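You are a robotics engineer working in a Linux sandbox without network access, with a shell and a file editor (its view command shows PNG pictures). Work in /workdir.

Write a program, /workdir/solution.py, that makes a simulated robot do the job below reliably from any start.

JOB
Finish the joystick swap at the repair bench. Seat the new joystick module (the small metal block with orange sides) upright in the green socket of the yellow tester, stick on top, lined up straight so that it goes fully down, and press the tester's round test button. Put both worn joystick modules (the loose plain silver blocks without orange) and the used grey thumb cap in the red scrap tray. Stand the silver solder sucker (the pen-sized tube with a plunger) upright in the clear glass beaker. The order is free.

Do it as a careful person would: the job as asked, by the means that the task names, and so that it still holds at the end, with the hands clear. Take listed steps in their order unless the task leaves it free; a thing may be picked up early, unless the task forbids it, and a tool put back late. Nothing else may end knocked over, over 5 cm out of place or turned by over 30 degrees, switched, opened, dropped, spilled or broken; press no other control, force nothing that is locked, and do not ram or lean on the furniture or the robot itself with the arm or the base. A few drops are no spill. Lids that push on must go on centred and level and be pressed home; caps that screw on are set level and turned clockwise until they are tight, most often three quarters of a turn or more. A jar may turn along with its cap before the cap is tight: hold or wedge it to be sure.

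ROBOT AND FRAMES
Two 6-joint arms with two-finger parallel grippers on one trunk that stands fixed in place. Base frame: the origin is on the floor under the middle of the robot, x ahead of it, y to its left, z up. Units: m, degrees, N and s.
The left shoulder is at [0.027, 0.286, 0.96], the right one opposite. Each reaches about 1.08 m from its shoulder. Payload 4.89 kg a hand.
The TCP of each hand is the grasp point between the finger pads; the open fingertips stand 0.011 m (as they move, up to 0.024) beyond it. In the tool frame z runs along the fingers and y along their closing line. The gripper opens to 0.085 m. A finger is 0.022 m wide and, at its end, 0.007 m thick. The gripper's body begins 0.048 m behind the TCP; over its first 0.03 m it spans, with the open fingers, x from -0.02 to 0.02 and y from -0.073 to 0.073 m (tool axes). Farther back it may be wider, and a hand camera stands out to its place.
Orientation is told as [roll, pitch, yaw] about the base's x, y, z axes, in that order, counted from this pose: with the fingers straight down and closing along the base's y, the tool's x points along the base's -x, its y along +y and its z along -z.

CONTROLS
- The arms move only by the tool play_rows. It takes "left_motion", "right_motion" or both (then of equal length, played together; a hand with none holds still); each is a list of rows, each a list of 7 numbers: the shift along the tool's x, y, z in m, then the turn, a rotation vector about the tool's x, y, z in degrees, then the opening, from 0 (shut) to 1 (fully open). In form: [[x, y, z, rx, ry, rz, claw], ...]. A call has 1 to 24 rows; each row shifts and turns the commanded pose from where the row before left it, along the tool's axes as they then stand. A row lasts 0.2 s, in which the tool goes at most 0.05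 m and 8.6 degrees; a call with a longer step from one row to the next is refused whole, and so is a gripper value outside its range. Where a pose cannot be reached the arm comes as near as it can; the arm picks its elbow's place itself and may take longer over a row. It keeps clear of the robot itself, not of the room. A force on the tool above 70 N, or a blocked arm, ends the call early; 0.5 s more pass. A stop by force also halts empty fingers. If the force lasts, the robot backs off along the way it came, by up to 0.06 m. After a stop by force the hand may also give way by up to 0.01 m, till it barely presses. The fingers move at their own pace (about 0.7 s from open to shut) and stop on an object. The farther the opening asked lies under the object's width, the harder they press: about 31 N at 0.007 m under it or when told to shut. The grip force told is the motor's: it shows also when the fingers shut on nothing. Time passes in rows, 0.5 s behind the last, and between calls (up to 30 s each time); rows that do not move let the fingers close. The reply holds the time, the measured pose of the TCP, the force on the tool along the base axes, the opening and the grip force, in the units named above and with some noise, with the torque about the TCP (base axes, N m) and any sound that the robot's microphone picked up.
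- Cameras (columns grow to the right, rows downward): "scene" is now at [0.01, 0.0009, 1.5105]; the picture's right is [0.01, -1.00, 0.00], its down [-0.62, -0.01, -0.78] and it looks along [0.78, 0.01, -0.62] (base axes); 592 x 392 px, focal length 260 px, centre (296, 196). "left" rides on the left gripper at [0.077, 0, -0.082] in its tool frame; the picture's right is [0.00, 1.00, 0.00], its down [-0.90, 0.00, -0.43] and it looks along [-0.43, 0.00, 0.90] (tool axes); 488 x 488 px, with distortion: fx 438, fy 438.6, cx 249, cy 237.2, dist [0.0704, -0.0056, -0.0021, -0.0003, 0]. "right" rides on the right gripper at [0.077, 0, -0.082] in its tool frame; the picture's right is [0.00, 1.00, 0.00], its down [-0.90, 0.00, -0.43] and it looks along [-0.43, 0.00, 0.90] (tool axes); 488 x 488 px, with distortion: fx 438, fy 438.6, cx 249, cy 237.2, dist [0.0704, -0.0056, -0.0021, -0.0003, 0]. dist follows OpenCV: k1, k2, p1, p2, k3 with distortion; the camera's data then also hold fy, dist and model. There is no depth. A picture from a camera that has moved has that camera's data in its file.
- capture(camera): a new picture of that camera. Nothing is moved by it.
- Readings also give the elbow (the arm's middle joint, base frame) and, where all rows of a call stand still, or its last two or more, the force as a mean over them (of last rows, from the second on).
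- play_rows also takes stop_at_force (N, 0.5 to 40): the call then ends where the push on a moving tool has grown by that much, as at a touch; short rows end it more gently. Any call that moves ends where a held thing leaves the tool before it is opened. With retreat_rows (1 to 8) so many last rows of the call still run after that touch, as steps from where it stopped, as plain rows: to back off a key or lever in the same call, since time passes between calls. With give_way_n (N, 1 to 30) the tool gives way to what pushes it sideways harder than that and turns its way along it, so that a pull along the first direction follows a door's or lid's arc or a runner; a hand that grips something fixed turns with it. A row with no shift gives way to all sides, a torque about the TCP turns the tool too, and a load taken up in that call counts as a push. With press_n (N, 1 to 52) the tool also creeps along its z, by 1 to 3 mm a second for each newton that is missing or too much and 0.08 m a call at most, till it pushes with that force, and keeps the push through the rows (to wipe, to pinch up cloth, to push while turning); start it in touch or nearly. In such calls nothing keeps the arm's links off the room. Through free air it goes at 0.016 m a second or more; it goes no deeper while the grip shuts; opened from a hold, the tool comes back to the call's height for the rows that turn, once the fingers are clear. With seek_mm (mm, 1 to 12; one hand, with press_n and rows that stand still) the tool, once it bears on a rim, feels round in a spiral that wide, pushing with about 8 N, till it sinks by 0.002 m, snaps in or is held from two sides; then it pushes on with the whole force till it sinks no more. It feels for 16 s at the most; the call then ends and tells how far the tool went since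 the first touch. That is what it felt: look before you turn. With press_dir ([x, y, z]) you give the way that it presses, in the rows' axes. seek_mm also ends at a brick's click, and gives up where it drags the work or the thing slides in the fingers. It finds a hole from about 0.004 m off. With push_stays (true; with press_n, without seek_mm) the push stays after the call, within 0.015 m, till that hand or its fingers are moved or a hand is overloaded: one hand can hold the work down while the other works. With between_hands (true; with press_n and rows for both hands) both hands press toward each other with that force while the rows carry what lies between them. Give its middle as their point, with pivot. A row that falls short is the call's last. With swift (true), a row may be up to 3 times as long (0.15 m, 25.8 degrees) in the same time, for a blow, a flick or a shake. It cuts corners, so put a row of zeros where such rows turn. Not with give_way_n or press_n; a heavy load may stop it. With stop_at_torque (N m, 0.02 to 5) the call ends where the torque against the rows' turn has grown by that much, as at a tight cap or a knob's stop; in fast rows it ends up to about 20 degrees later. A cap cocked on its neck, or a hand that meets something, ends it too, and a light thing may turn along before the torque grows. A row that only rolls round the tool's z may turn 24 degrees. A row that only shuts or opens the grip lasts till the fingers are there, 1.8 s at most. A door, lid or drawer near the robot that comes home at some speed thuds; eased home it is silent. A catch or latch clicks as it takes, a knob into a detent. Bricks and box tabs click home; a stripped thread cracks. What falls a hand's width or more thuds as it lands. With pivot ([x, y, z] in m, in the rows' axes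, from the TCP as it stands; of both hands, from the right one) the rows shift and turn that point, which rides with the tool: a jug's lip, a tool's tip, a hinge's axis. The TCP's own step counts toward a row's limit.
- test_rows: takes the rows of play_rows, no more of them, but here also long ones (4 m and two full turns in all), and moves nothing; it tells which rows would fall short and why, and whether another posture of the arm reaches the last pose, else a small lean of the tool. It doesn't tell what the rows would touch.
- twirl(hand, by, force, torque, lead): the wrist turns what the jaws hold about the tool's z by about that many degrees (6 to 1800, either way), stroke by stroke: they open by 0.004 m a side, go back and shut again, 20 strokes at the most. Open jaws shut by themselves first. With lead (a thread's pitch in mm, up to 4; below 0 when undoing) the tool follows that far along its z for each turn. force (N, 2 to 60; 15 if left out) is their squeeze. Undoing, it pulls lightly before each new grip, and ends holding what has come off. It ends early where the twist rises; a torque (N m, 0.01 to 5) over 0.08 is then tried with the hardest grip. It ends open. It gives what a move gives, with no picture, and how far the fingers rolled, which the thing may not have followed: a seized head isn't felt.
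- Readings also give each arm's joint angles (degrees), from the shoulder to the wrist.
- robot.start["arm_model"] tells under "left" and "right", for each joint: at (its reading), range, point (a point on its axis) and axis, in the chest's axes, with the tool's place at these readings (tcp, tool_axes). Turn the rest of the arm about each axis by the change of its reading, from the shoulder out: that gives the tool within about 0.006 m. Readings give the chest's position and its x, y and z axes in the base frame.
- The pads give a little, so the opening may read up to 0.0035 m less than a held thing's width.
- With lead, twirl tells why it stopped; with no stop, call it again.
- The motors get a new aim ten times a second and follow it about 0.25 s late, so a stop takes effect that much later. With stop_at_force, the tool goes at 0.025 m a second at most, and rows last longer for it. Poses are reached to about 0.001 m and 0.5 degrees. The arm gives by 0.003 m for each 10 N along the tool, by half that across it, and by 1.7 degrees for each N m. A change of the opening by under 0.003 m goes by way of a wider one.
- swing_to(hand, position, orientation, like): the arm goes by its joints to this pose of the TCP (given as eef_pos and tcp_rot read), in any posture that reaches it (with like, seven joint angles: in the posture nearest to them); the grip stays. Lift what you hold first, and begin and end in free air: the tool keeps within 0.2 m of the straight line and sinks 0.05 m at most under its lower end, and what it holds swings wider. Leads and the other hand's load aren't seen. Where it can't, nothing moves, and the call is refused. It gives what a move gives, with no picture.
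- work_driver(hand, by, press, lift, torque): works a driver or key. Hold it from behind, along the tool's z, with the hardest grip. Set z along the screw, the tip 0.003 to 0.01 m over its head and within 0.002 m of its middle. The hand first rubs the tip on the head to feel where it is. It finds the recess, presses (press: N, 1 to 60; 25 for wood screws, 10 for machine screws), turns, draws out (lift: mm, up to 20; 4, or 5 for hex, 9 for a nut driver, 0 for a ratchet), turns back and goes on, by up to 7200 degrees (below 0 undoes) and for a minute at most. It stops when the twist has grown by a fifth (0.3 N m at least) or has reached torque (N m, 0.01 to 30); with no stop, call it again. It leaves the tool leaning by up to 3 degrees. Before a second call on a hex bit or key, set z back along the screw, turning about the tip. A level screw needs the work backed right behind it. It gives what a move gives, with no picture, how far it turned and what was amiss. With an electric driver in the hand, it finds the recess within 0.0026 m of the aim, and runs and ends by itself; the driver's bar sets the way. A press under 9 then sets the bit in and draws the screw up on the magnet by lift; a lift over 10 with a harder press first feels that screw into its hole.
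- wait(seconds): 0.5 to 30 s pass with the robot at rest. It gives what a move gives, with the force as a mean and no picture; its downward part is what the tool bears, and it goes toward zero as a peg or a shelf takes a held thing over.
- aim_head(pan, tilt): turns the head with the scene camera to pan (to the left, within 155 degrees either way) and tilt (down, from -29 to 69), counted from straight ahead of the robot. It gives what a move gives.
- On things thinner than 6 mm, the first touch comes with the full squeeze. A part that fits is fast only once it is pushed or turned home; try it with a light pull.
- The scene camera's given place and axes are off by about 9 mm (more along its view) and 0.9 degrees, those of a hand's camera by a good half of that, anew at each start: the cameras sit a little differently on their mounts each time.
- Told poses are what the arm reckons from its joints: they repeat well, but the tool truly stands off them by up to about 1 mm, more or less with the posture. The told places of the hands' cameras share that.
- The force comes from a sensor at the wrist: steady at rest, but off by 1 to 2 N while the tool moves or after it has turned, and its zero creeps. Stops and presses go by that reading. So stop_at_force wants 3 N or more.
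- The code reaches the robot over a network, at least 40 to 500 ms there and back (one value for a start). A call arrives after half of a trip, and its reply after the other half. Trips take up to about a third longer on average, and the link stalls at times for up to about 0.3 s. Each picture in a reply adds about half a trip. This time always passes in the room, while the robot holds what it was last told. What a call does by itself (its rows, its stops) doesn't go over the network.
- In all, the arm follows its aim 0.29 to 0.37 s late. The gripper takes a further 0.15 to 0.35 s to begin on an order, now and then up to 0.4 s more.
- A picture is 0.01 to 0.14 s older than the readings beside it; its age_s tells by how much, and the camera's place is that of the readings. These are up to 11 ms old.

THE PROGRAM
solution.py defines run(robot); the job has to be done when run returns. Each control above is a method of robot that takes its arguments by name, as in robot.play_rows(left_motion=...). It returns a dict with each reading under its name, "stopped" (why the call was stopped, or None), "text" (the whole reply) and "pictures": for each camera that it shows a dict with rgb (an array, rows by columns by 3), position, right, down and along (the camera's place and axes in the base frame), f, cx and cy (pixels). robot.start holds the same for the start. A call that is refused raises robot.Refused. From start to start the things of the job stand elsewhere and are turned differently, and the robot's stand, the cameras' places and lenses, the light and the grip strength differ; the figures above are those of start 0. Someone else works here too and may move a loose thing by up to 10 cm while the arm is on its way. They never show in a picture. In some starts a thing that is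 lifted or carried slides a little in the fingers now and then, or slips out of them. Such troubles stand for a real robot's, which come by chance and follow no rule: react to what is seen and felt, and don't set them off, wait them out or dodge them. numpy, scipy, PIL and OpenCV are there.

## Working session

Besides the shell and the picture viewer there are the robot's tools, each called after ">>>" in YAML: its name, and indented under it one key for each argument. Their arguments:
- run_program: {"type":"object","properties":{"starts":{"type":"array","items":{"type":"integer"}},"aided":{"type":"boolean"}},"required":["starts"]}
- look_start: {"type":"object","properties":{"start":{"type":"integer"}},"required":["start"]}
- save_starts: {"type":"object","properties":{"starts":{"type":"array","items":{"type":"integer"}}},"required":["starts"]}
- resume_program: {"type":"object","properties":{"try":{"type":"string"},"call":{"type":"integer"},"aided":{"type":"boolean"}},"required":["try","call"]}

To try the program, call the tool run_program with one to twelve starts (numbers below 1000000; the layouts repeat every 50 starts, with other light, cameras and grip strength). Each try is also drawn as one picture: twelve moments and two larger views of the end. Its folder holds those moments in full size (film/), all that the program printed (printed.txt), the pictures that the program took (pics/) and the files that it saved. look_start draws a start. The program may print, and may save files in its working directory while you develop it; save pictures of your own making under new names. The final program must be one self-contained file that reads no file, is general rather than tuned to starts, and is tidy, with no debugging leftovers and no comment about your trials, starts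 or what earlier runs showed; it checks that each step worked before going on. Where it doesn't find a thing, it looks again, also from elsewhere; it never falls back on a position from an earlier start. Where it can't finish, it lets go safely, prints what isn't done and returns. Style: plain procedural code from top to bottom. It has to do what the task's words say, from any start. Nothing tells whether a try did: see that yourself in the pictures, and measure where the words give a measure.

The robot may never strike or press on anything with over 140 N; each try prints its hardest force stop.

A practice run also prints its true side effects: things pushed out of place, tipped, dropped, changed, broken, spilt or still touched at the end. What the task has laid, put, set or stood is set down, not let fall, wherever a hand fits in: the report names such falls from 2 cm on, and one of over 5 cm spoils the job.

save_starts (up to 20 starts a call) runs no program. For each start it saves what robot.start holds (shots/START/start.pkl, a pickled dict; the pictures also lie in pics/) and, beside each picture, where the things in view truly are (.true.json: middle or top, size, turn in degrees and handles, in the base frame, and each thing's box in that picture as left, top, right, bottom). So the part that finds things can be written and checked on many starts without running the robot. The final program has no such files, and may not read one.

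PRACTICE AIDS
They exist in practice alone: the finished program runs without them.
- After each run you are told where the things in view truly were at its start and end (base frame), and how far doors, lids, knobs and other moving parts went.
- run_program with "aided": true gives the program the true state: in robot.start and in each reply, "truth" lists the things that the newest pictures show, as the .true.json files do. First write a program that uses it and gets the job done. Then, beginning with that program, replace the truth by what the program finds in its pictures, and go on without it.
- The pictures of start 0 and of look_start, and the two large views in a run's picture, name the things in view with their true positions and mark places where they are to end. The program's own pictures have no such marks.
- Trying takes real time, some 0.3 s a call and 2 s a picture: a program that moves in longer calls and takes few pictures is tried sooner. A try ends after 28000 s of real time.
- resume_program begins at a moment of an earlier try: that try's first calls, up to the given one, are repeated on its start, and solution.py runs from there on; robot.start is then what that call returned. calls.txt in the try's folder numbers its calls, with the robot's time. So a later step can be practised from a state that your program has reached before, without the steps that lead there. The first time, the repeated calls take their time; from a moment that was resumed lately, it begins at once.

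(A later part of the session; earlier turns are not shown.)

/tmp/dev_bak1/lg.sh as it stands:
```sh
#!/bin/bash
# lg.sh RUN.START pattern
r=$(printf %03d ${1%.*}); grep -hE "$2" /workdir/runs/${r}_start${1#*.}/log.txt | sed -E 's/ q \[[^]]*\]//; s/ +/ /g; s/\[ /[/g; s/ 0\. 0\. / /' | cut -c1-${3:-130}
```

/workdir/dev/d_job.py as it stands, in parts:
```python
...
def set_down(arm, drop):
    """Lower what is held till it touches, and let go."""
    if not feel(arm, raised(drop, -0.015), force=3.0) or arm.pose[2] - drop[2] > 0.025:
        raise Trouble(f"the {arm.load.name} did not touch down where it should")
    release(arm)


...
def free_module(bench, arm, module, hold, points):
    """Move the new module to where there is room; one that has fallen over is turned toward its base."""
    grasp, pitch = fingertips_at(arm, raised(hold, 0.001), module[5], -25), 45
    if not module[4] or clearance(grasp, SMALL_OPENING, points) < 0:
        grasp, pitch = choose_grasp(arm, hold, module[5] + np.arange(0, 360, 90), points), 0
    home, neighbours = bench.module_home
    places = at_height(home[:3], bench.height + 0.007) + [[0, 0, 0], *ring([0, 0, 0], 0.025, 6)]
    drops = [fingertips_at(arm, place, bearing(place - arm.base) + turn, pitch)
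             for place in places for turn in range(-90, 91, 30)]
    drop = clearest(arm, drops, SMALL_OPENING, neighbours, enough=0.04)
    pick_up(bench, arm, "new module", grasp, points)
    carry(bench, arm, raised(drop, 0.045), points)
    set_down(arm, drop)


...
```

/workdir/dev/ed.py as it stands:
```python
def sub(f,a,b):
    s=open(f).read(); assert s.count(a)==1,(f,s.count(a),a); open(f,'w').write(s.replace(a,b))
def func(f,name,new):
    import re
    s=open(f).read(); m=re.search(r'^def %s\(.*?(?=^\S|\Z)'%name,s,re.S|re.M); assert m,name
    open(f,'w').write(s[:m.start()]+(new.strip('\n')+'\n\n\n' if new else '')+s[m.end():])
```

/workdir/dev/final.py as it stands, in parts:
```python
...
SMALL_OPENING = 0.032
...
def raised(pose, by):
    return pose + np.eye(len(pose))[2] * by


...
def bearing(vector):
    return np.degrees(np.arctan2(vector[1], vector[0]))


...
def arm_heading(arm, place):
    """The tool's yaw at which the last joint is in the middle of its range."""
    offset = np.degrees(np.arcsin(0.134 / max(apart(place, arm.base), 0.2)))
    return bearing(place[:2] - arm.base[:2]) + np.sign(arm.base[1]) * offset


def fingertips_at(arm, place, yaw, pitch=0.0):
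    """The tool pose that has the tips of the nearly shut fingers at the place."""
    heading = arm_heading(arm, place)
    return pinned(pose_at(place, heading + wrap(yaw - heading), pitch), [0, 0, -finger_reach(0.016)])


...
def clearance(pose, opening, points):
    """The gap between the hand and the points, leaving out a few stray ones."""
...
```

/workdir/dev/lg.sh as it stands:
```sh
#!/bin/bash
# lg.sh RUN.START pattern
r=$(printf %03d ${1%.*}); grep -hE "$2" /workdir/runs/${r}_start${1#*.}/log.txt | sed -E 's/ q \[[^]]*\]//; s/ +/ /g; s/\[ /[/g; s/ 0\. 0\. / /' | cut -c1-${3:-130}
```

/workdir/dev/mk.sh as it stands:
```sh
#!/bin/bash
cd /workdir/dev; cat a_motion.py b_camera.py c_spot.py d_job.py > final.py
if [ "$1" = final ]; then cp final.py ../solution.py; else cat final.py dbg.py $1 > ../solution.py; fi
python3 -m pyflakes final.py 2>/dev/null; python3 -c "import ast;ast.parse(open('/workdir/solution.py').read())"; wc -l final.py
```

```bash
cd /workdir/dev; sed -n '/^91 capture/,/^110 capture/p' ../runs/023_start54/log.txt | cut -c1-260 | head -50; echo ------; ./lg.sh 23.54 'TRUTH new|> locate (new|worn|thumb)|Trouble|attempt' 200 | tail -50
```

```text
91 capture left ['look_from', 'look_down', 'locate', 'examine', 'pick_up_module', 'seat_module']
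> finds_in new module -> (([  0.6494   0.2094   0.8604   0.     -90.     170.    ] 1.199)) 
> locate new module -> ([  0.6494   0.2094   0.8604   0.     -90.     170.    ] .) 
92 play_rows 170.3 left 1  [0.6729, 0.1844, 1.0633] [0.2, 25.6, -45.3] F [-1.9, -0.7, -2.5] w 0.0851  q [14.1, 37.2, 0.0, 49.7, 64.7, 103.1, -28.7] 
93 capture left ['look_from', 'look_down', 'look_around', 'examine', 'pick_up_module', 'seat_module']
94 play_rows 171.3 left 1  [0.645, 0.2132, 1.063] [0.1, 25.6, -45.4] F [-2.6, -1.1, -2.5] w 0.0851  q [12.4, 30.9, 0.0, 60.0, 69.1, 103.7, -30.4] 
95 capture left ['look_from', 'look_around', 'examine', 'pick_up_module', 'seat_module']
96 play_rows 173.3 left 2  [0.6627, 0.147, 1.0635] [0.2, 25.6, -45.3] F [-2.3, -0.7, -2.6] w 0.0851  q [17.1, 38.6, 0.0, 47.3, 63.0, 102.0, -25.9] 
97 capture left ['look_from', 'look_around', 'examine', 'pick_up_module', 'seat_module']
98 play_rows 175.4 left 2  [0.7122, 0.1942, 1.0629] [0.2, 25.6, -45.3] F [-2.1, -0.9, -2.7] w 0.0851  q [12.7, 43.4, 0.0, 39.4, 60.8, 103.7, -30.0] 
99 capture left ['look_from', 'look_around', 'examine', 'pick_up_module', 'seat_module']
> clearest -> [  0.6492   0.2082   0.8829   0.       0.     -10.    ] 0.03274
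> clearest -> [  0.5348  -0.025    0.8744   0.      45.     -72.4135] 0.0346
100 play_rows 184.6 left 24  [0.6744, 0.2034, 1.0259] [-0.4, -10.0, 106.4] F [3.7, 0.8, 6.1] w 0.0483  q [11.0, 24.7, 0.0, 76.2, 96.6, 99.0, 117.6] 
101 play_rows 187.3 left 10  [0.6602, 0.2075, 1.0109] [0.4, -24.4, 166.7] F [4.2, 0.8, 6.8] w 0.0483  q [8.0, 34.8, 0.0, 60.6, 71.0, 91.8, 175.2] 
102 play_rows 188.6 left 3  [0.6604, 0.2097, 0.9483] [1.1, -24.3, 167.3] F [4.7, 1.3, 6.9] w 0.0483  q [7.5, 36.1, 0.0, 67.6, 79.4, 91.0, 175.3] 
103 play_rows 189.4 left 1  [0.6607, 0.21, 0.9284] [1.8, -24.6, 167.5] F [4.3, 1.2, 6.6] w 0.0483  q [7.3, 37.1, 0.0, 69.1, 81.5, 90.4, 175.3] 
Trouble: the place is out of reach
104 play_rows 190.7 left 3  [0.6606, 0.2115, 1.0106] [1.8, -24.5, 167.5] F [4.1, 1.4, 6.2] w 0.0483  q [7.2, 34.5, 0.0, 61.0, 70.9, 90.4, 175.2] 
105 play_rows 196.2 left 24  [0.3623, 0.5117, 1.1874] [-0.7, -1.7, 6.5] F [1.0, -0.2, 1.0] w 0.0483  q [-43.3, -28.3, 0.0, 104.5, 77.1, 88.5, -36.7] 
106 play_rows 197.0 left 1  [0.3496, 0.5242, 1.1943] [-0.7, -0.6, -0.4] F [0.9, 0.1, 0.1] w 0.0483  q [-46.4, -28.5, 0.0, 103.2, 74.7, 89.1, -46.7] 
107 play_rows 197.9 left 1  [0.3497, 0.5209, 1.1998] [-0.6, -0.5, -0.3] F [0.4, -0.5, 0.3] w 0.0483  q [-45.8, -28.4, 0.0, 102.4, 73.9, 89.2, -46.1] 
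> attempt seat_module -> False 
108 play_rows 201.8 left 12  [0.5491, 0.1082, 1.0658] [-0.2, 25.0, -19.5] F [-1.3, -0.9, -0.8] w 0.0851  q [19.1, 25.7, 0.0, 66.5, 67.3, 89.9, -0.4] 
109 play_rows 203.5 left 1  [0.5502, 0.1071, 1.0639] [-0.2, 25.0, -19.5] F [-1.4, -0.4, -0.9] w 0.0851  q [19.2, 26.0, 0.0, 66.5, 67.4, 89.9, -0.3] 
110 capture left ['look_from', 'look_down', 'locate', 'measure_tester', 'check_socket']
------
Trouble: the module does not sit right in the socket
> attempt check_socket -> False 
> locate new module -> ([0.6494 0.2094 0.8604 0. -90. 170. ] .) 
Trouble: the place is out of reach
> attempt seat_module -> False 
Trouble: the module does not sit right in the socket
> attempt check_socket -> False 
> locate new module -> ([0.6499 0.2094 0.8604 0. -90. 170. ] .) 
Trouble: the place is out of reach
> attempt seat_module -> False 
Trouble: the module does not sit right in the socket
> attempt check_socket -> False 
> locate new module -> ([0.6494 0.2092 0.8604 0. -90. 170. ] .) 
Trouble: the place is out of reach
> attempt seat_module -> False 
Trouble: the module does not sit right in the socket
> attempt check_socket -> False 
> locate thumb cap -> ([0.435 -0.016 0.8694 0. ] .) 
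Trouble: HARNESS drop thumb cap
> attempt scrap thumb cap -> False 
Trouble: nothing new lies in the tray
> attempt check_tray -> False 
> locate thumb cap -> ([0.4377 -0.0239 0.8694 0. ] .) 
Trouble: HARNESS drop thumb cap
> attempt scrap thumb cap -> False 
Trouble: nothing new lies in the tray
> attempt check_tray -> False 
> locate thumb cap -> ([0.4895 -0.114 0.8694 0. ] .) 
> attempt scrap thumb cap -> True 
> attempt check_tray -> True 
> locate worn module -> ([0.8621 -0.1504 0.8644 -26.1825] .) 
Trouble: HARNESS drop worn module
> attempt scrap worn module -> False 
Trouble: nothing new lies in the tray
> attempt check_tray -> False 
> locate worn module -> ([0.6675 -0.0831 0.8644 0.6497] .) 
Trouble: HARNESS drop worn module
> attempt scrap worn module -> False 
Trouble: nothing new lies in the tray
> attempt check_tray -> False 
> locate worn module -> ([0.6443 -0.0667 0.8644 -31.2567] .) 
> attempt scrap worn module -> True 
> attempt check_tray -> True 
> locate worn module -> ([0.6496 0.21 0.86 0. -90. 0. ] .) 
TRUTH new joystick module [0.586 -0.217 0.903] -67.0 90 inhand [0.0027 0.0002 -0.0217]
> attempt scrap worn module -> True 
TRUTH new joystick module [0.586 -0.217 0.86 ] -67.0 90
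> attempt check_tray -> True 
> attempt stand_sucker -> True 
> attempt recover -> True 
```

```bash
cd /workdir/dev; for s in 49 50 52 53 58; do echo "== $s"; ./lg.sh 23.$s 'TRUTH (new|test)|Trouble|fit_plate|attempt' 160 | head -60; done; cat dbg.py x4.py
```

```text
== 49
TRUTH new joystick module [0.552 0.274 0.861] -11.0 0
> attempt get_bearings -> True 
> fit_plate -> ([0.551 0.2724 0.8655 348.805 ] 0.7969) 
Trouble: HARNESS drop new module
Trouble: stopped in row 3 (left hand): the held thing left the tool; the commanded pose is now the measured one
> attempt seat_module -> False 
TRUTH new joystick module [0.52 0.206 0.892] -89.0 20
> fit_plate -> ([0.5197 0.2032 0.8922 268.7849] 0.5938) 
Trouble: the module does not sit right in the socket
> attempt check_socket -> False 
TRUTH new joystick module [0.564 0.296 0.861] -14.0 0
> fit_plate -> ([0.563 0.2944 0.8655 345.4714] 0.7656) 
TRUTH new joystick module [0.521 0.208 0.898] -90.0 3 inhand [0.0013 0.0008 -0.0252]
> fit_plate -> ([0.5197 0.2098 0.9031 270.1714] 0.9062) 
TRUTH new joystick module [0.521 0.209 0.894] -90.0 21 inhand [-0.0008 0.0015 -0.0294]
> fit_plate -> ([0.5215 0.2093 0.9031 270.1714] 0.1875) 
Trouble: the held module and the socket cannot be made out
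> attempt seat_module -> False 
TRUTH new joystick module [0.565 0.296 0.861] -15.0 0
> fit_plate -> ([0.5189 0.2032 0.8924 271.0737] 0.2969) 
Trouble: the module does not sit right in the socket
> attempt check_socket -> False 
> fit_plate -> ([0.5633 0.295 0.8655 344.9086] 0.7969) 
TRUTH new joystick module [0.521 0.208 0.899] -88.0 1 inhand [0.0024 -0.0002 -0.024 ]
> fit_plate -> ([0.5206 0.2091 0.9028 272.2086] 0.9062) 
> attempt seat_module -> True 
TRUTH new joystick module [0.522 0.208 0.889] -88.0 0
> fit_plate -> ([0.5218 0.2084 0.8924 272.6332] 0.9219) 
> fit_plate -> ([0.5218 0.208 0.8927 272.7697] 0.8438) 
> attempt check_socket -> True 
> attempt press_button -> True 
Trouble: HARNESS drop thumb cap
> attempt scrap thumb cap -> False 
Trouble: nothing new lies in the tray
> attempt check_tray -> False 
Trouble: HARNESS drop thumb cap
> attempt scrap thumb cap -> False 
Trouble: nothing new lies in the tray
> attempt check_tray -> False 
> attempt scrap thumb cap -> True 
> attempt check_tray -> True 
Trouble: HARNESS drop worn module
> attempt scrap worn module -> False 
Trouble: nothing new lies in the tray
> attempt check_tray -> False 
Trouble: HARNESS drop worn module
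> attempt scrap worn module -> False 
Trouble: nothing new lies in the tray
> attempt check_tray -> False 
Trouble: the worn module left the fingers
> attempt scrap worn module -> False 
> attempt check_tray -> True 
Trouble: the worn module did not touch down where it should
> attempt scrap worn module -> False 
Trouble: nothing new lies in the tray
> attempt check_tray -> False 
Trouble: the worn module did not touch down where it should
> attempt scrap worn module -> False 
Trouble: nothing new lies in the tray
> attempt check_tray -> False 
== 50
TRUTH new joystick module [0.496 0.07 0.861] 137.0 0
> attempt get_bearings -> True 
> fit_plate -> ([0.4965 0.07 0.8644 137.9223] 0.9688) 
Trouble: HARNESS drop new module
> attempt seat_module -> False 
TRUTH new joystick module [0.569 0.158 0.889] -91.0 0
> fit_plate -> ([0.5674 0.1594 0.8929 270.0017] 0.9062) 
> fit_plate -> ([0.5675 0.1588 0.8923 270.1931] 0.8125) 
> attempt check_socket -> True 
> attempt press_button -> True 
Trouble: the thumb cap left the fingers
Trouble: stopped in row 1 (right hand): the held thing left the tool; the commanded pose is now the measured one
> attempt scrap thumb cap -> False 
Trouble: nothing new lies in the tray
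> attempt check_tray -> False 
Trouble: HARNESS drop thumb cap
> attempt scrap thumb cap -> False 
Trouble: nothing new lies in the tray
> attempt check_tray -> False 
> attempt scrap thumb cap -> True 
> attempt check_tray -> True 
Trouble: HARNESS drop worn module
> attempt scrap worn module -> False 
Trouble: nothing new lies in the tray
> attempt check_tray -> False 
Trouble: HARNESS drop worn module
> attempt scrap worn module -> False 
Trouble: nothing new lies in the tray
> attempt check_tray -> False 
> attempt scrap worn module -> True 
> attempt check_tray -> True 
> attempt scrap worn module -> True 
> attempt check_tray -> True 
> attempt stand_sucker -> True 
> attempt recover -> True 
== 52
TRUTH new joystick module [0.372 0.021 0.861] -43.0 0
> attempt get_bearings -> True 
> fit_plate -> ([0.3701 0.0215 0.8647 317.4753] 0.8438) 
Trouble: HARNESS drop new module
> attempt seat_module -> False 
TRUTH new joystick module [0.527 0.16 0.894] -98.0 35
> fit_plate -> ([0.5251 0.1612 0.8921 253.9887] 0.4062) 
Trouble: the module does not sit right in the socket
> attempt check_socket -> False 
Trouble: the new module is nowhere to be seen
> attempt seat_module -> False 
> fit_plate -> ([0.525 0.1611 0.8924 259.6327] 0.4219) 
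Trouble: the module does not sit right in the socket
> attempt check_socket -> False 
Trouble: the new module is nowhere to be seen
> attempt seat_module -> False 
> fit_plate -> ([0.5252 0.161 0.8922 262.6275] 0.4219) 
Trouble: the module does not sit right in the socket
> attempt check_socket -> False 
Trouble: the new module is nowhere to be seen
> attempt seat_module -> False 
> fit_plate -> ([0.5248 0.161 0.8922 261.6359] 0.4375) 
Trouble: the module does not sit right in the socket
> attempt check_socket -> False 
Trouble: something is in the way of the fingers
> attempt seat_module -> False 
TRUTH new joystick module [0.527 0.158 0.891] -94.0 28
> fit_plate -> ([0.5263 0.1591 0.8924 250.5459] 0.4531) 
Trouble: the module does not sit right in the socket
> attempt check_socket -> False 
Trouble: HARNESS drop thumb cap
> attempt scrap thumb cap -> False 
Trouble: nothing new lies in the tray
> attempt check_tray -> False 
Trouble: HARNESS drop thumb cap
> attempt scrap thumb cap -> False 
Trouble: nothing new lies in the tray
> attempt check_tray -> False 
> attempt scrap thumb cap -> True 
> attempt check_tray -> True 
Trouble: HARNESS drop worn module
> attempt scrap worn module -> False 
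Trouble: nothing new lies in the tray
> attempt check_tray -> False 
Trouble: HARNESS drop worn module
> attempt scrap worn module -> False 
> attempt check_tray -> True 
> attempt scrap worn module -> True 
> attempt check_tray -> True 
> attempt stand_sucker -> True 
> attempt recover -> True 
== 53
TRUTH new joystick module [0.31 -0.011 0.861] -37.0 0
> attempt get_bearings -> True 
> fit_plate -> ([0.3076 -0.0106 0.8641 323.3833] 0.8281) 
Trouble: HARNESS drop new module
> attempt seat_module -> False 
TRUTH new joystick module [0.473 0.109 0.893] -79.0 34
> fit_plate -> ([0.4728 0.1096 0.8932 279.0561] 0.5938) 
Trouble: the module does not sit right in the socket
> attempt check_socket -> False 
TRUTH new joystick module [0.295 0.014 0.861] 179.0 0
> fit_plate -> ([0.2955 0.015 0.8641 181.2504] 0.8594) 
TRUTH new joystick module [0.471 0.108 0.899] -90.0 2 inhand [-0.0007 -0.0002 -0.0224]
> fit_plate -> ([0.4692 0.1091 0.9032 269.9504] 0.7031) 
> fit_plate -> ([0.4678 0.1102 0.9034 269.9504] 0.6875) 
> attempt seat_module -> True 
TRUTH new joystick module [0.47 0.108 0.889] -90.0 0
> fit_plate -> ([0.4684 0.1103 0.8931 269.5684] 0.9375) 
> fit_plate -> ([0.4682 0.1101 0.893 270.121 ] 0.9375) 
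> attempt check_socket -> True 
> attempt press_button -> True 
Trouble: HARNESS drop thumb cap
> attempt scrap thumb cap -> False 
Trouble: nothing new lies in the tray
> attempt check_tray -> False 
Trouble: HARNESS drop thumb cap
> attempt scrap thumb cap -> False 
Trouble: nothing new lies in the tray
> attempt check_tray -> False 
> attempt scrap thumb cap -> True 
> attempt check_tray -> True 
Trouble: HARNESS drop worn module
> attempt scrap worn module -> False 
Trouble: nothing new lies in the tray
> attempt check_tray -> False 
Trouble: HARNESS drop worn module
> attempt scrap worn module -> False 
> attempt check_tray -> True 
Trouble: the worn module is nowhere to be seen
> attempt scrap worn module -> False 
Trouble: nothing new lies in the tray
> attempt check_tray -> False 
> attempt scrap worn module -> True 
> attempt check_tray -> True 
> attempt stand_sucker -> True 
> attempt recover -> True 
== 58
TRUTH new joystick module [0.476 0.005 0.861] -179.0 0
> attempt get_bearings -> True 
> fit_plate -> ([0.4759 0.0057 0.8647 180.6488] 0.875) 
Trouble: HARNESS drop new module
> attempt seat_module -> False 
TRUTH new joystick module [0.468 0.158 0.891] -89.0 31
> fit_plate -> ([0.4683 0.1575 0.8922 272.108 ] 0.4531) 
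Trouble: the module does not sit right in the socket
> attempt check_socket -> False 
TRUTH new joystick module [0.503 0.002 0.861] -72.0 0
> fit_plate -> ([0.5001 0.003 0.8647 287.6854] 0.875) 
TRUTH new joystick module [0.465 0.157 0.898] -89.0 3 inhand [0.0005 -0. -0.0229]
> fit_plate -> ([0.4631 0.1582 0.9021 271.3854] 0.9062) 
> attempt seat_module -> True 
TRUTH new joystick module [0.466 0.158 0.889] -89.0 0
> fit_plate -> ([0.4639 0.1587 0.8923 271.284 ] 0.9062) 
> fit_plate -> ([0.4642 0.1584 0.8922 270.4846] 0.9219) 
> attempt check_socket -> True 
> attempt press_button -> True 
Trouble: HARNESS drop thumb cap
> attempt scrap thumb cap -> False 
> attempt check_tray -> True 
Trouble: HARNESS drop worn module
> attempt scrap worn module -> False 
Trouble: nothing new lies in the tray
> attempt check_tray -> False 
Trouble: HARNESS drop worn module
> attempt scrap worn module -> False 
Trouble: nothing new lies in the tray
> attempt check_tray -> False 
> attempt scrap worn module -> True 
> attempt check_tray -> True 
> attempt scrap worn module -> True 
> attempt check_tray -> True 
> attempt stand_sucker -> True 
> attempt recover -> True 

import pickle as _pk, sys as _sys, time as _time
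_NAMES = ['new joystick module', 'used thumb cap', 'solder sucker', 'water beaker', 'scrap tray', 'stick drift tester', 'worn joystick module']
class Spy:
    def __init__(s, robot):
        s._r = robot; s.start = robot.start; s.Refused = robot.Refused; s.n = 0; s.last = robot.start; s.truth = robot.start.get('truth'); s.log = open('log.txt', 'w'); s.known = {}
    def __getattr__(s, name):
        def call(**kw):
            r = getattr(s._r, name)(**kw); s.n += 1
            s.truth = r.get('truth'); s.reply = r
            if 'clock' in r:
                s.last = r
                h = 'left' if 'left_motion' in kw else 'right'
                extra = [l for l in r['text'].split('\n') if l.startswith('heard')]
                print(s.n, name, r['clock'], h, len(kw.get(h + '_motion', [])), kw.get('stop_at_force', ''), r[h + '_eef_pos'], r[h + '_tcp_rot'], 'F', r[h + '_ft_force'], 'w', r[h + '_gripper_width'], extra or '', 'q', r[h + '_joint angles'], r['stopped'] or '', file=s.log, flush=True)
            elif name == 'test_rows':
                print(s.n, name, r['text'], file=s.log, flush=True)
            return r
        return call
_capture = capture
def capture(arm):
    v = _capture(arm); s = arm.robot; p = s.reply['pictures'][arm.side]
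    d = dict(picture=p, rgb=p['rgb'], arm=dict(side=arm.side, mount=arm.mount.copy()), truth=s.truth, width=arm.width, tool=arm.pose)
    f = _sys._getframe(1); st = []
    while f and f.f_code.co_name not in ('run', 'attempt'):
        if f.f_code.co_name != 'traced': st.append(f.f_code.co_name)
        if 'name' in f.f_locals and f.f_code.co_name != 'traced': d['label'] = f.f_locals['name']
        f = f.f_back
    d['stack'] = st
    _pk.dump(d, open('v%03d.pkl' % s.n, 'wb')); print(s.n, 'capture', arm.side, st, file=s.log, flush=True)
    for t in s.truth or []:
        if t['name'] in _NAMES and 'centre' in t:
            k = t['name'] + (str(t['size'][0]) if 'worn' in t['name'] else ''); c = np.array(t['centre'])
            if k not in s.known or np.linalg.norm(s.known[k] - c) > 0.003: print('TRUTH', k, c, t['yaw'], t['tilt'], *(('inhand', relative(arm.pose, c)) if arm.load else ()), file=s.log); s.known[k] = c
    return v
def _brief(x):
    if isinstance(x, (tuple, list)): return '(' + ' '.join(_brief(y) for y in x[:3]) + ')'
    if isinstance(x, np.ndarray): return str(x.round(4)) if x.size <= 6 else '.'
    if isinstance(x, SimpleNamespace): return _brief((x.pose, x.score)) if hasattr(x, 'score') else '.'
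    return '%.4g' % x if isinstance(x, (float, np.floating)) else getattr(x, '__name__', str(x))
def _trace(fname, log):
    g = globals()[fname]
    def traced(*a, **k):
        r = g(*a, **k)
        more = _brief(float(clearance(r, a[2], a[3]))) if fname == 'clearest' else (a[1].mount * 1000, a[0].poses['tester']) if fname == 'calibrate' else int(r.sum()) if fname == 'look_into_tray' else ''
        print('>', fname, *[_brief(x) for x in a if isinstance(x, str) or callable(x)], '->', _brief(r), more, file=log, flush=True); return r
    traced.__name__ = fname
    globals()[fname] = traced
_run = run
def run(robot):
    np.set_printoptions(precision=4, suppress=True, linewidth=200)
    spy = Spy(robot); out = _sys.stdout; t0 = _time.time()
    for f in ['finds_in', 'locate', 'calibrate', 'clearest', 'fit_plate', 'fit_tester', 'attempt', 'look_into_tray', 'match_barrel'] + _MORE:
        if f in globals(): _trace(f, spy.log)
    class Tee:
        def write(s, t):
            spy.log.write(t)
            if not _QUIET or 'done' in t: out.write(t)
        def flush(s): spy.log.flush()
    _sys.stdout = Tee()
    try: _run(spy)
    finally: _sys.stdout = out; print('real', _time.time() - t0, _time.process_time(), file=spy.log, flush=True)
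_MORE = []; _QUIET = False
# harness: loses each held thing once at a random point of the carry
_move = move
_left = {'new module': 1, 'thumb cap': 2, 'worn module': 2}
_rng = None
def move(arm, *poses, step=0.04):
    global _rng
    if _rng is None: _rng = np.random.default_rng(int(arm.pose[0] * 1e4) + _SEED)
    f = _sys._getframe(1)
    if f.f_code.co_name == 'carry' and f.f_back.f_code.co_name != 'free_module':
        n = arm.load.name
        if _left[n] and (n != 'worn module' or _left[n] == 2 or arm.pose[0] < 0.74):
            _left[n] -= 1
            u = _rng.uniform(0, 0.6)
            _move(arm, poses[0], step=step)
            if n == 'new module':
                a = _rng.uniform(0, 6.28); r = _rng.uniform(0.001, 0.004)
                _move(arm, poses[1], shifted(poses[2], [r * np.cos(a), r * np.sin(a), -_rng.uniform(0.005, 0.015)]), step=step)
            else:
                _move(arm, poses[0] + u * (poses[1] - poses[0]), step=step)
            load, arm.load = arm.load, None
            set_grip(arm, 0.032); set_grip(arm, 0); arm.load = load
            raise Trouble('HARNESS drop ' + n)
    _move(arm, *poses, step=step)
def stand_sucker(bench): pass
_SEED = 0
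_MORE += ['free_module']
_QUIET = True
```

```bash
cd /workdir/dev; grep -nE 'did not touch down' ../runs/023_start49/log.txt | head -2; n=$(grep -nE 'did not touch down' ../runs/023_start49/log.txt | head -1 | cut -d: -f1); sed -n "$((n-50)),$((n+2))p" ../runs/023_start49/log.txt | sed -E 's/ q \[[^]]*\]//; s/ +/ /g' | cut -c1-200; grep -E 'TRUTH (used|worn|scrap)' ../runs/023_start49/log.txt
```

```text
873:Trouble: the worn module did not touch down where it should
1016:Trouble: the worn module did not touch down where it should
512 play_rows 1019.4 left 24 [0.8262, 0.0409, 1.063] [-0.1, 25.2, -166.3] F [-0.7, 0.4, 0.7] w 0.0851 
513 capture left ['look_from', 'look_down', 'locate', 'examine', 'scrap']
> finds_in worn module -> () 
514 play_rows 1024.8 left 22 [0.428, 0.2214, 1.126] [0.0, 20.1, -0.1] F [-0.8, 1.7, -0.7] w 0.0851 
515 capture left ['look_from', 'survey', 'leads_to', 'locate', 'examine', 'scrap']
516 play_rows 1027.0 left 6 [0.6481, 0.2192, 1.1254] [0.0, 20.2, -0.2] F [-1.2, 2.5, -1.3] w 0.0851 
517 capture left ['look_from', 'survey', 'leads_to', 'locate', 'examine', 'scrap']
518 play_rows 1028.8 left 4 [0.733, 0.119, 1.1111] [-0.1, 0.5, -0.2] F [-1.4, 2.3, 0.2] w 0.0848 
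519 capture left ['look_from', 'survey', 'leads_to', 'locate', 'examine', 'scrap']
520 play_rows 1032.7 left 15 [0.3518, 0.5207, 1.2004] [0.0, 0.1, -0.3] F [-1.3, 1.8, -0.4] w 0.0851 
521 play_rows 1036.3 right 14 [0.4262, -0.0013, 1.1262] [-0.6, 20.0, 0.0] F [1.9, -1.0, -0.1] w 0.0848 
522 capture right ['look_from', 'survey', 'leads_to', 'locate', 'examine', 'scrap']
523 play_rows 1038.3 right 5 [0.4267, -0.1816, 1.1262] [0.1, 20.0, 0.1] F [1.8, -0.3, 0.2] w 0.0848 
524 capture right ['look_from', 'survey', 'leads_to', 'locate', 'examine', 'scrap']
525 play_rows 1040.9 right 8 [0.6463, 0.0004, 1.1267] [-0.2, 19.9, 0.1] F [1.4, -1.0, 0.4] w 0.0848 
526 capture right ['look_from', 'survey', 'leads_to', 'locate', 'examine', 'scrap']
527 play_rows 1043.0 right 5 [0.6467, -0.1796, 1.1266] [-0.1, 20.0, 0.1] F [1.9, 0.1, -0.2] w 0.0848 
528 capture right ['look_from', 'survey', 'leads_to', 'locate', 'examine', 'scrap']
529 play_rows 1044.5 right 3 [0.732, -0.1498, 1.1123] [-0.1, 0.3, 0.1] F [1.7, -0.4, 0.0] w 0.0848 
530 capture right ['look_from', 'survey', 'leads_to', 'locate', 'examine', 'scrap']
> finds_in worn module -> () 
> finds_in worn module -> () 
> finds_in worn module -> () 
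> finds_in worn module -> () 
> finds_in worn module -> () 
> finds_in worn module -> () 
> finds_in worn module -> () 
> finds_in worn module -> () 
> locate worn module -> ([ 0.7933 -0.0978 0.86 0. -90. 0. ] .) 
531 play_rows 1051.2 right 21 [0.7666, -0.0766, 1.0642] [0.2, 25.4, 139.8] F [0.8, -0.5, 0.4] w 0.0848 
532 capture right ['look_from', 'look_down', 'look_around', 'examine', 'scrap']
533 play_rows 1052.4 right 1 [0.797, -0.1013, 1.0647] [0.1, 25.3, 139.7] F [0.4, 0.0, 0.2] w 0.0848 
534 capture right ['look_from', 'look_around', 'examine', 'scrap']
535 play_rows 1053.7 right 2 [0.7737, -0.0364, 1.0641] [0.1, 25.5, 139.7] F [0.2, -0.4, -0.2] w 0.0848 
536 capture right ['look_from', 'look_around', 'examine', 'scrap']
537 play_rows 1056.0 right 2 [0.7292, -0.0885, 1.0644] [0.0, 25.5, 139.7] F [0.3, -0.1, -0.4] w 0.0848 
538 capture right ['look_from', 'look_around', 'examine', 'scrap']
> clearest -> [ 0.7789 -0.1026 0.9089 0. 0. -0. ] 0.007416
539 play_rows 1064.1 right 21 [0.7783, -0.1021, 1.0113] [0.0, 0.1, 0.0] F [2.0, 0.0, -0.2] w 0.0323 
540 play_rows 1066.2 right 2 [0.7784, -0.1031, 0.949] [0.0, 0.0, 0.1] F [2.2, 0.4, 0.1] w 0.0323 
541 play_rows 1071.2 right 21 4.0 [0.7777, -0.1032, 0.9087] [0.0, 0.0, 0.1] F [-0.1, -0.3, 0.3] w 0.0323 
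542 play_rows 1072.9 right 2 [0.7777, -0.1031, 0.9088] [0.0, 0.0, 0.1] F [-0.4, -0.3, 0.3] w 0.0139 
> clearest -> [ 0.6169 -0.1307 0.9089 0. 0. -59.2645] 0.019
543 play_rows 1074.1 right 2 [0.7777, -0.1031, 0.9538] [0.0, 0.1, 0.1] F [-0.3, -0.2, -0.3] w 0.0139 
544 play_rows 1076.5 right 8 [0.6162, -0.1312, 0.954] [-0.2, 0.1, -59.1] F [0.7, 0.2, -0.1] w 0.0139 
545 play_rows 1077.5 right 1 [0.6165, -0.1312, 0.9541] [-0.2, 0.1, -59.0] F [1.1, -0.2, 0.0] w 0.0139 
546 capture right ['scrap']
TRUTH worn joystick module0.021 [ 0.615 -0.128 0.933] 121.0 179 inhand [-0.0035 0.0004 -0.0211]
547 play_rows 1083.2 right 24 3.0 [0.6165, -0.1309, 0.909] [-0.2, 0.1, -59.0] F [0.0, 0.1, 0.3] w 0.0139 
548 play_rows 1085.4 right 7 3.0 [0.6163, -0.1309, 0.8953] [-0.2, 0.1, -59.0] F [-0.1, 0.1, -0.1] w 0.0139 
Trouble: the worn module did not touch down where it should
549 play_rows 1087.1 right 5 [0.6161, -0.1311, 1.0121] [-0.2, 0.1, -59.0] F [-0.1, -0.2, -1.2] w 0.0139 
550 play_rows 1089.5 right 8 [0.7779, -0.1024, 1.0123] [-0.1, -0.2, -0.1] F [-1.1, -0.1, -0.6] w 0.0139 
TRUTH worn joystick module0.021 [ 0.862 -0.099  0.866] -114.0 180
TRUTH worn joystick module0.019 [ 0.668 -0.032  0.857] -90.0 90
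TRUTH used thumb cap [0.373 0.004 0.859] -177.0 0
TRUTH scrap tray [ 0.616 -0.132  0.867] 121.0 0
TRUTH used thumb cap [ 0.427 -0.029  0.859] -168.0 0
TRUTH used thumb cap [ 0.519 -0.085  0.859] 158.0 0
TRUTH used thumb cap [ 0.631 -0.153  0.905] 114.0 0 inhand [-0.0012  0.0006 -0.0242]
TRUTH used thumb cap [ 0.631 -0.153  0.861] 114.0 0
TRUTH worn joystick module0.021 [ 0.781 -0.102  0.887] -159.0 180
TRUTH worn joystick module0.019 [0.658 0.04  0.859] 66.0 90
TRUTH worn joystick module0.019 [ 0.607 -0.117  0.859] 150.0 90
TRUTH worn joystick module0.021 [ 0.615 -0.128  0.933] 121.0 179 inhand [-0.0035  0.0004 -0.0211]
TRUTH worn joystick module0.021 [ 0.775 -0.103  0.887] 180.0 180
TRUTH worn joystick module0.021 [ 0.619 -0.133  0.933] 121.0 179 inhand [ 0.0025  0.0006 -0.0206]
TRUTH worn joystick module0.021 [ 0.775 -0.104  0.887] -180.0 180
TRUTH worn joystick module0.021 [ 0.618 -0.134  0.934] 121.0 179 inhand [ 0.0033  0.     -0.0198]
TRUTH worn joystick module0.021 [ 0.776 -0.105  0.887] -180.0 180
TRUTH worn joystick module0.021 [ 0.617 -0.132  0.933] 121.0 180 inhand [ 0.0007  0.0001 -0.0157]
TRUTH worn joystick module0.021 [ 0.776 -0.104  0.887] 180.0 180
TRUTH worn joystick module0.021 [ 0.618 -0.134  0.933] 121.0 180 inhand [ 0.0029 -0.0004 -0.0213]
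TRUTH worn joystick module0.021 [ 0.776 -0.105  0.887] -180.0 180
```

```bash
cd /workdir/dev; cat > /tmp/e.py <<'EOF'
from ed import *
sub('d_job.py', '''    if not module[4] or clearance(grasp, SMALL_OPENING, points) < 0:
''', '''    if not module[4] or clearance(grasp, SMALL_OPENING, points) < 0 or abs(grasp[5] - arm_heading(arm, grasp)) > 160:
''')
sub('d_job.py', '''    drops = [fingertips_at(arm, place, bearing(place - arm.base) + turn, pitch)
''', '''    drops = [fingertips_at(arm, place, bearing(place - arm.base) + turn + grasp[5] - module[5], pitch)
''')
sub('d_job.py', 'raised(drop, -0.015)', 'raised(drop, -0.05)')
EOF
PYTHONPATH=. python3 /tmp/e.py; ./mk.sh; awk 'length>120' final.py
```

```text
1139 final.py
```

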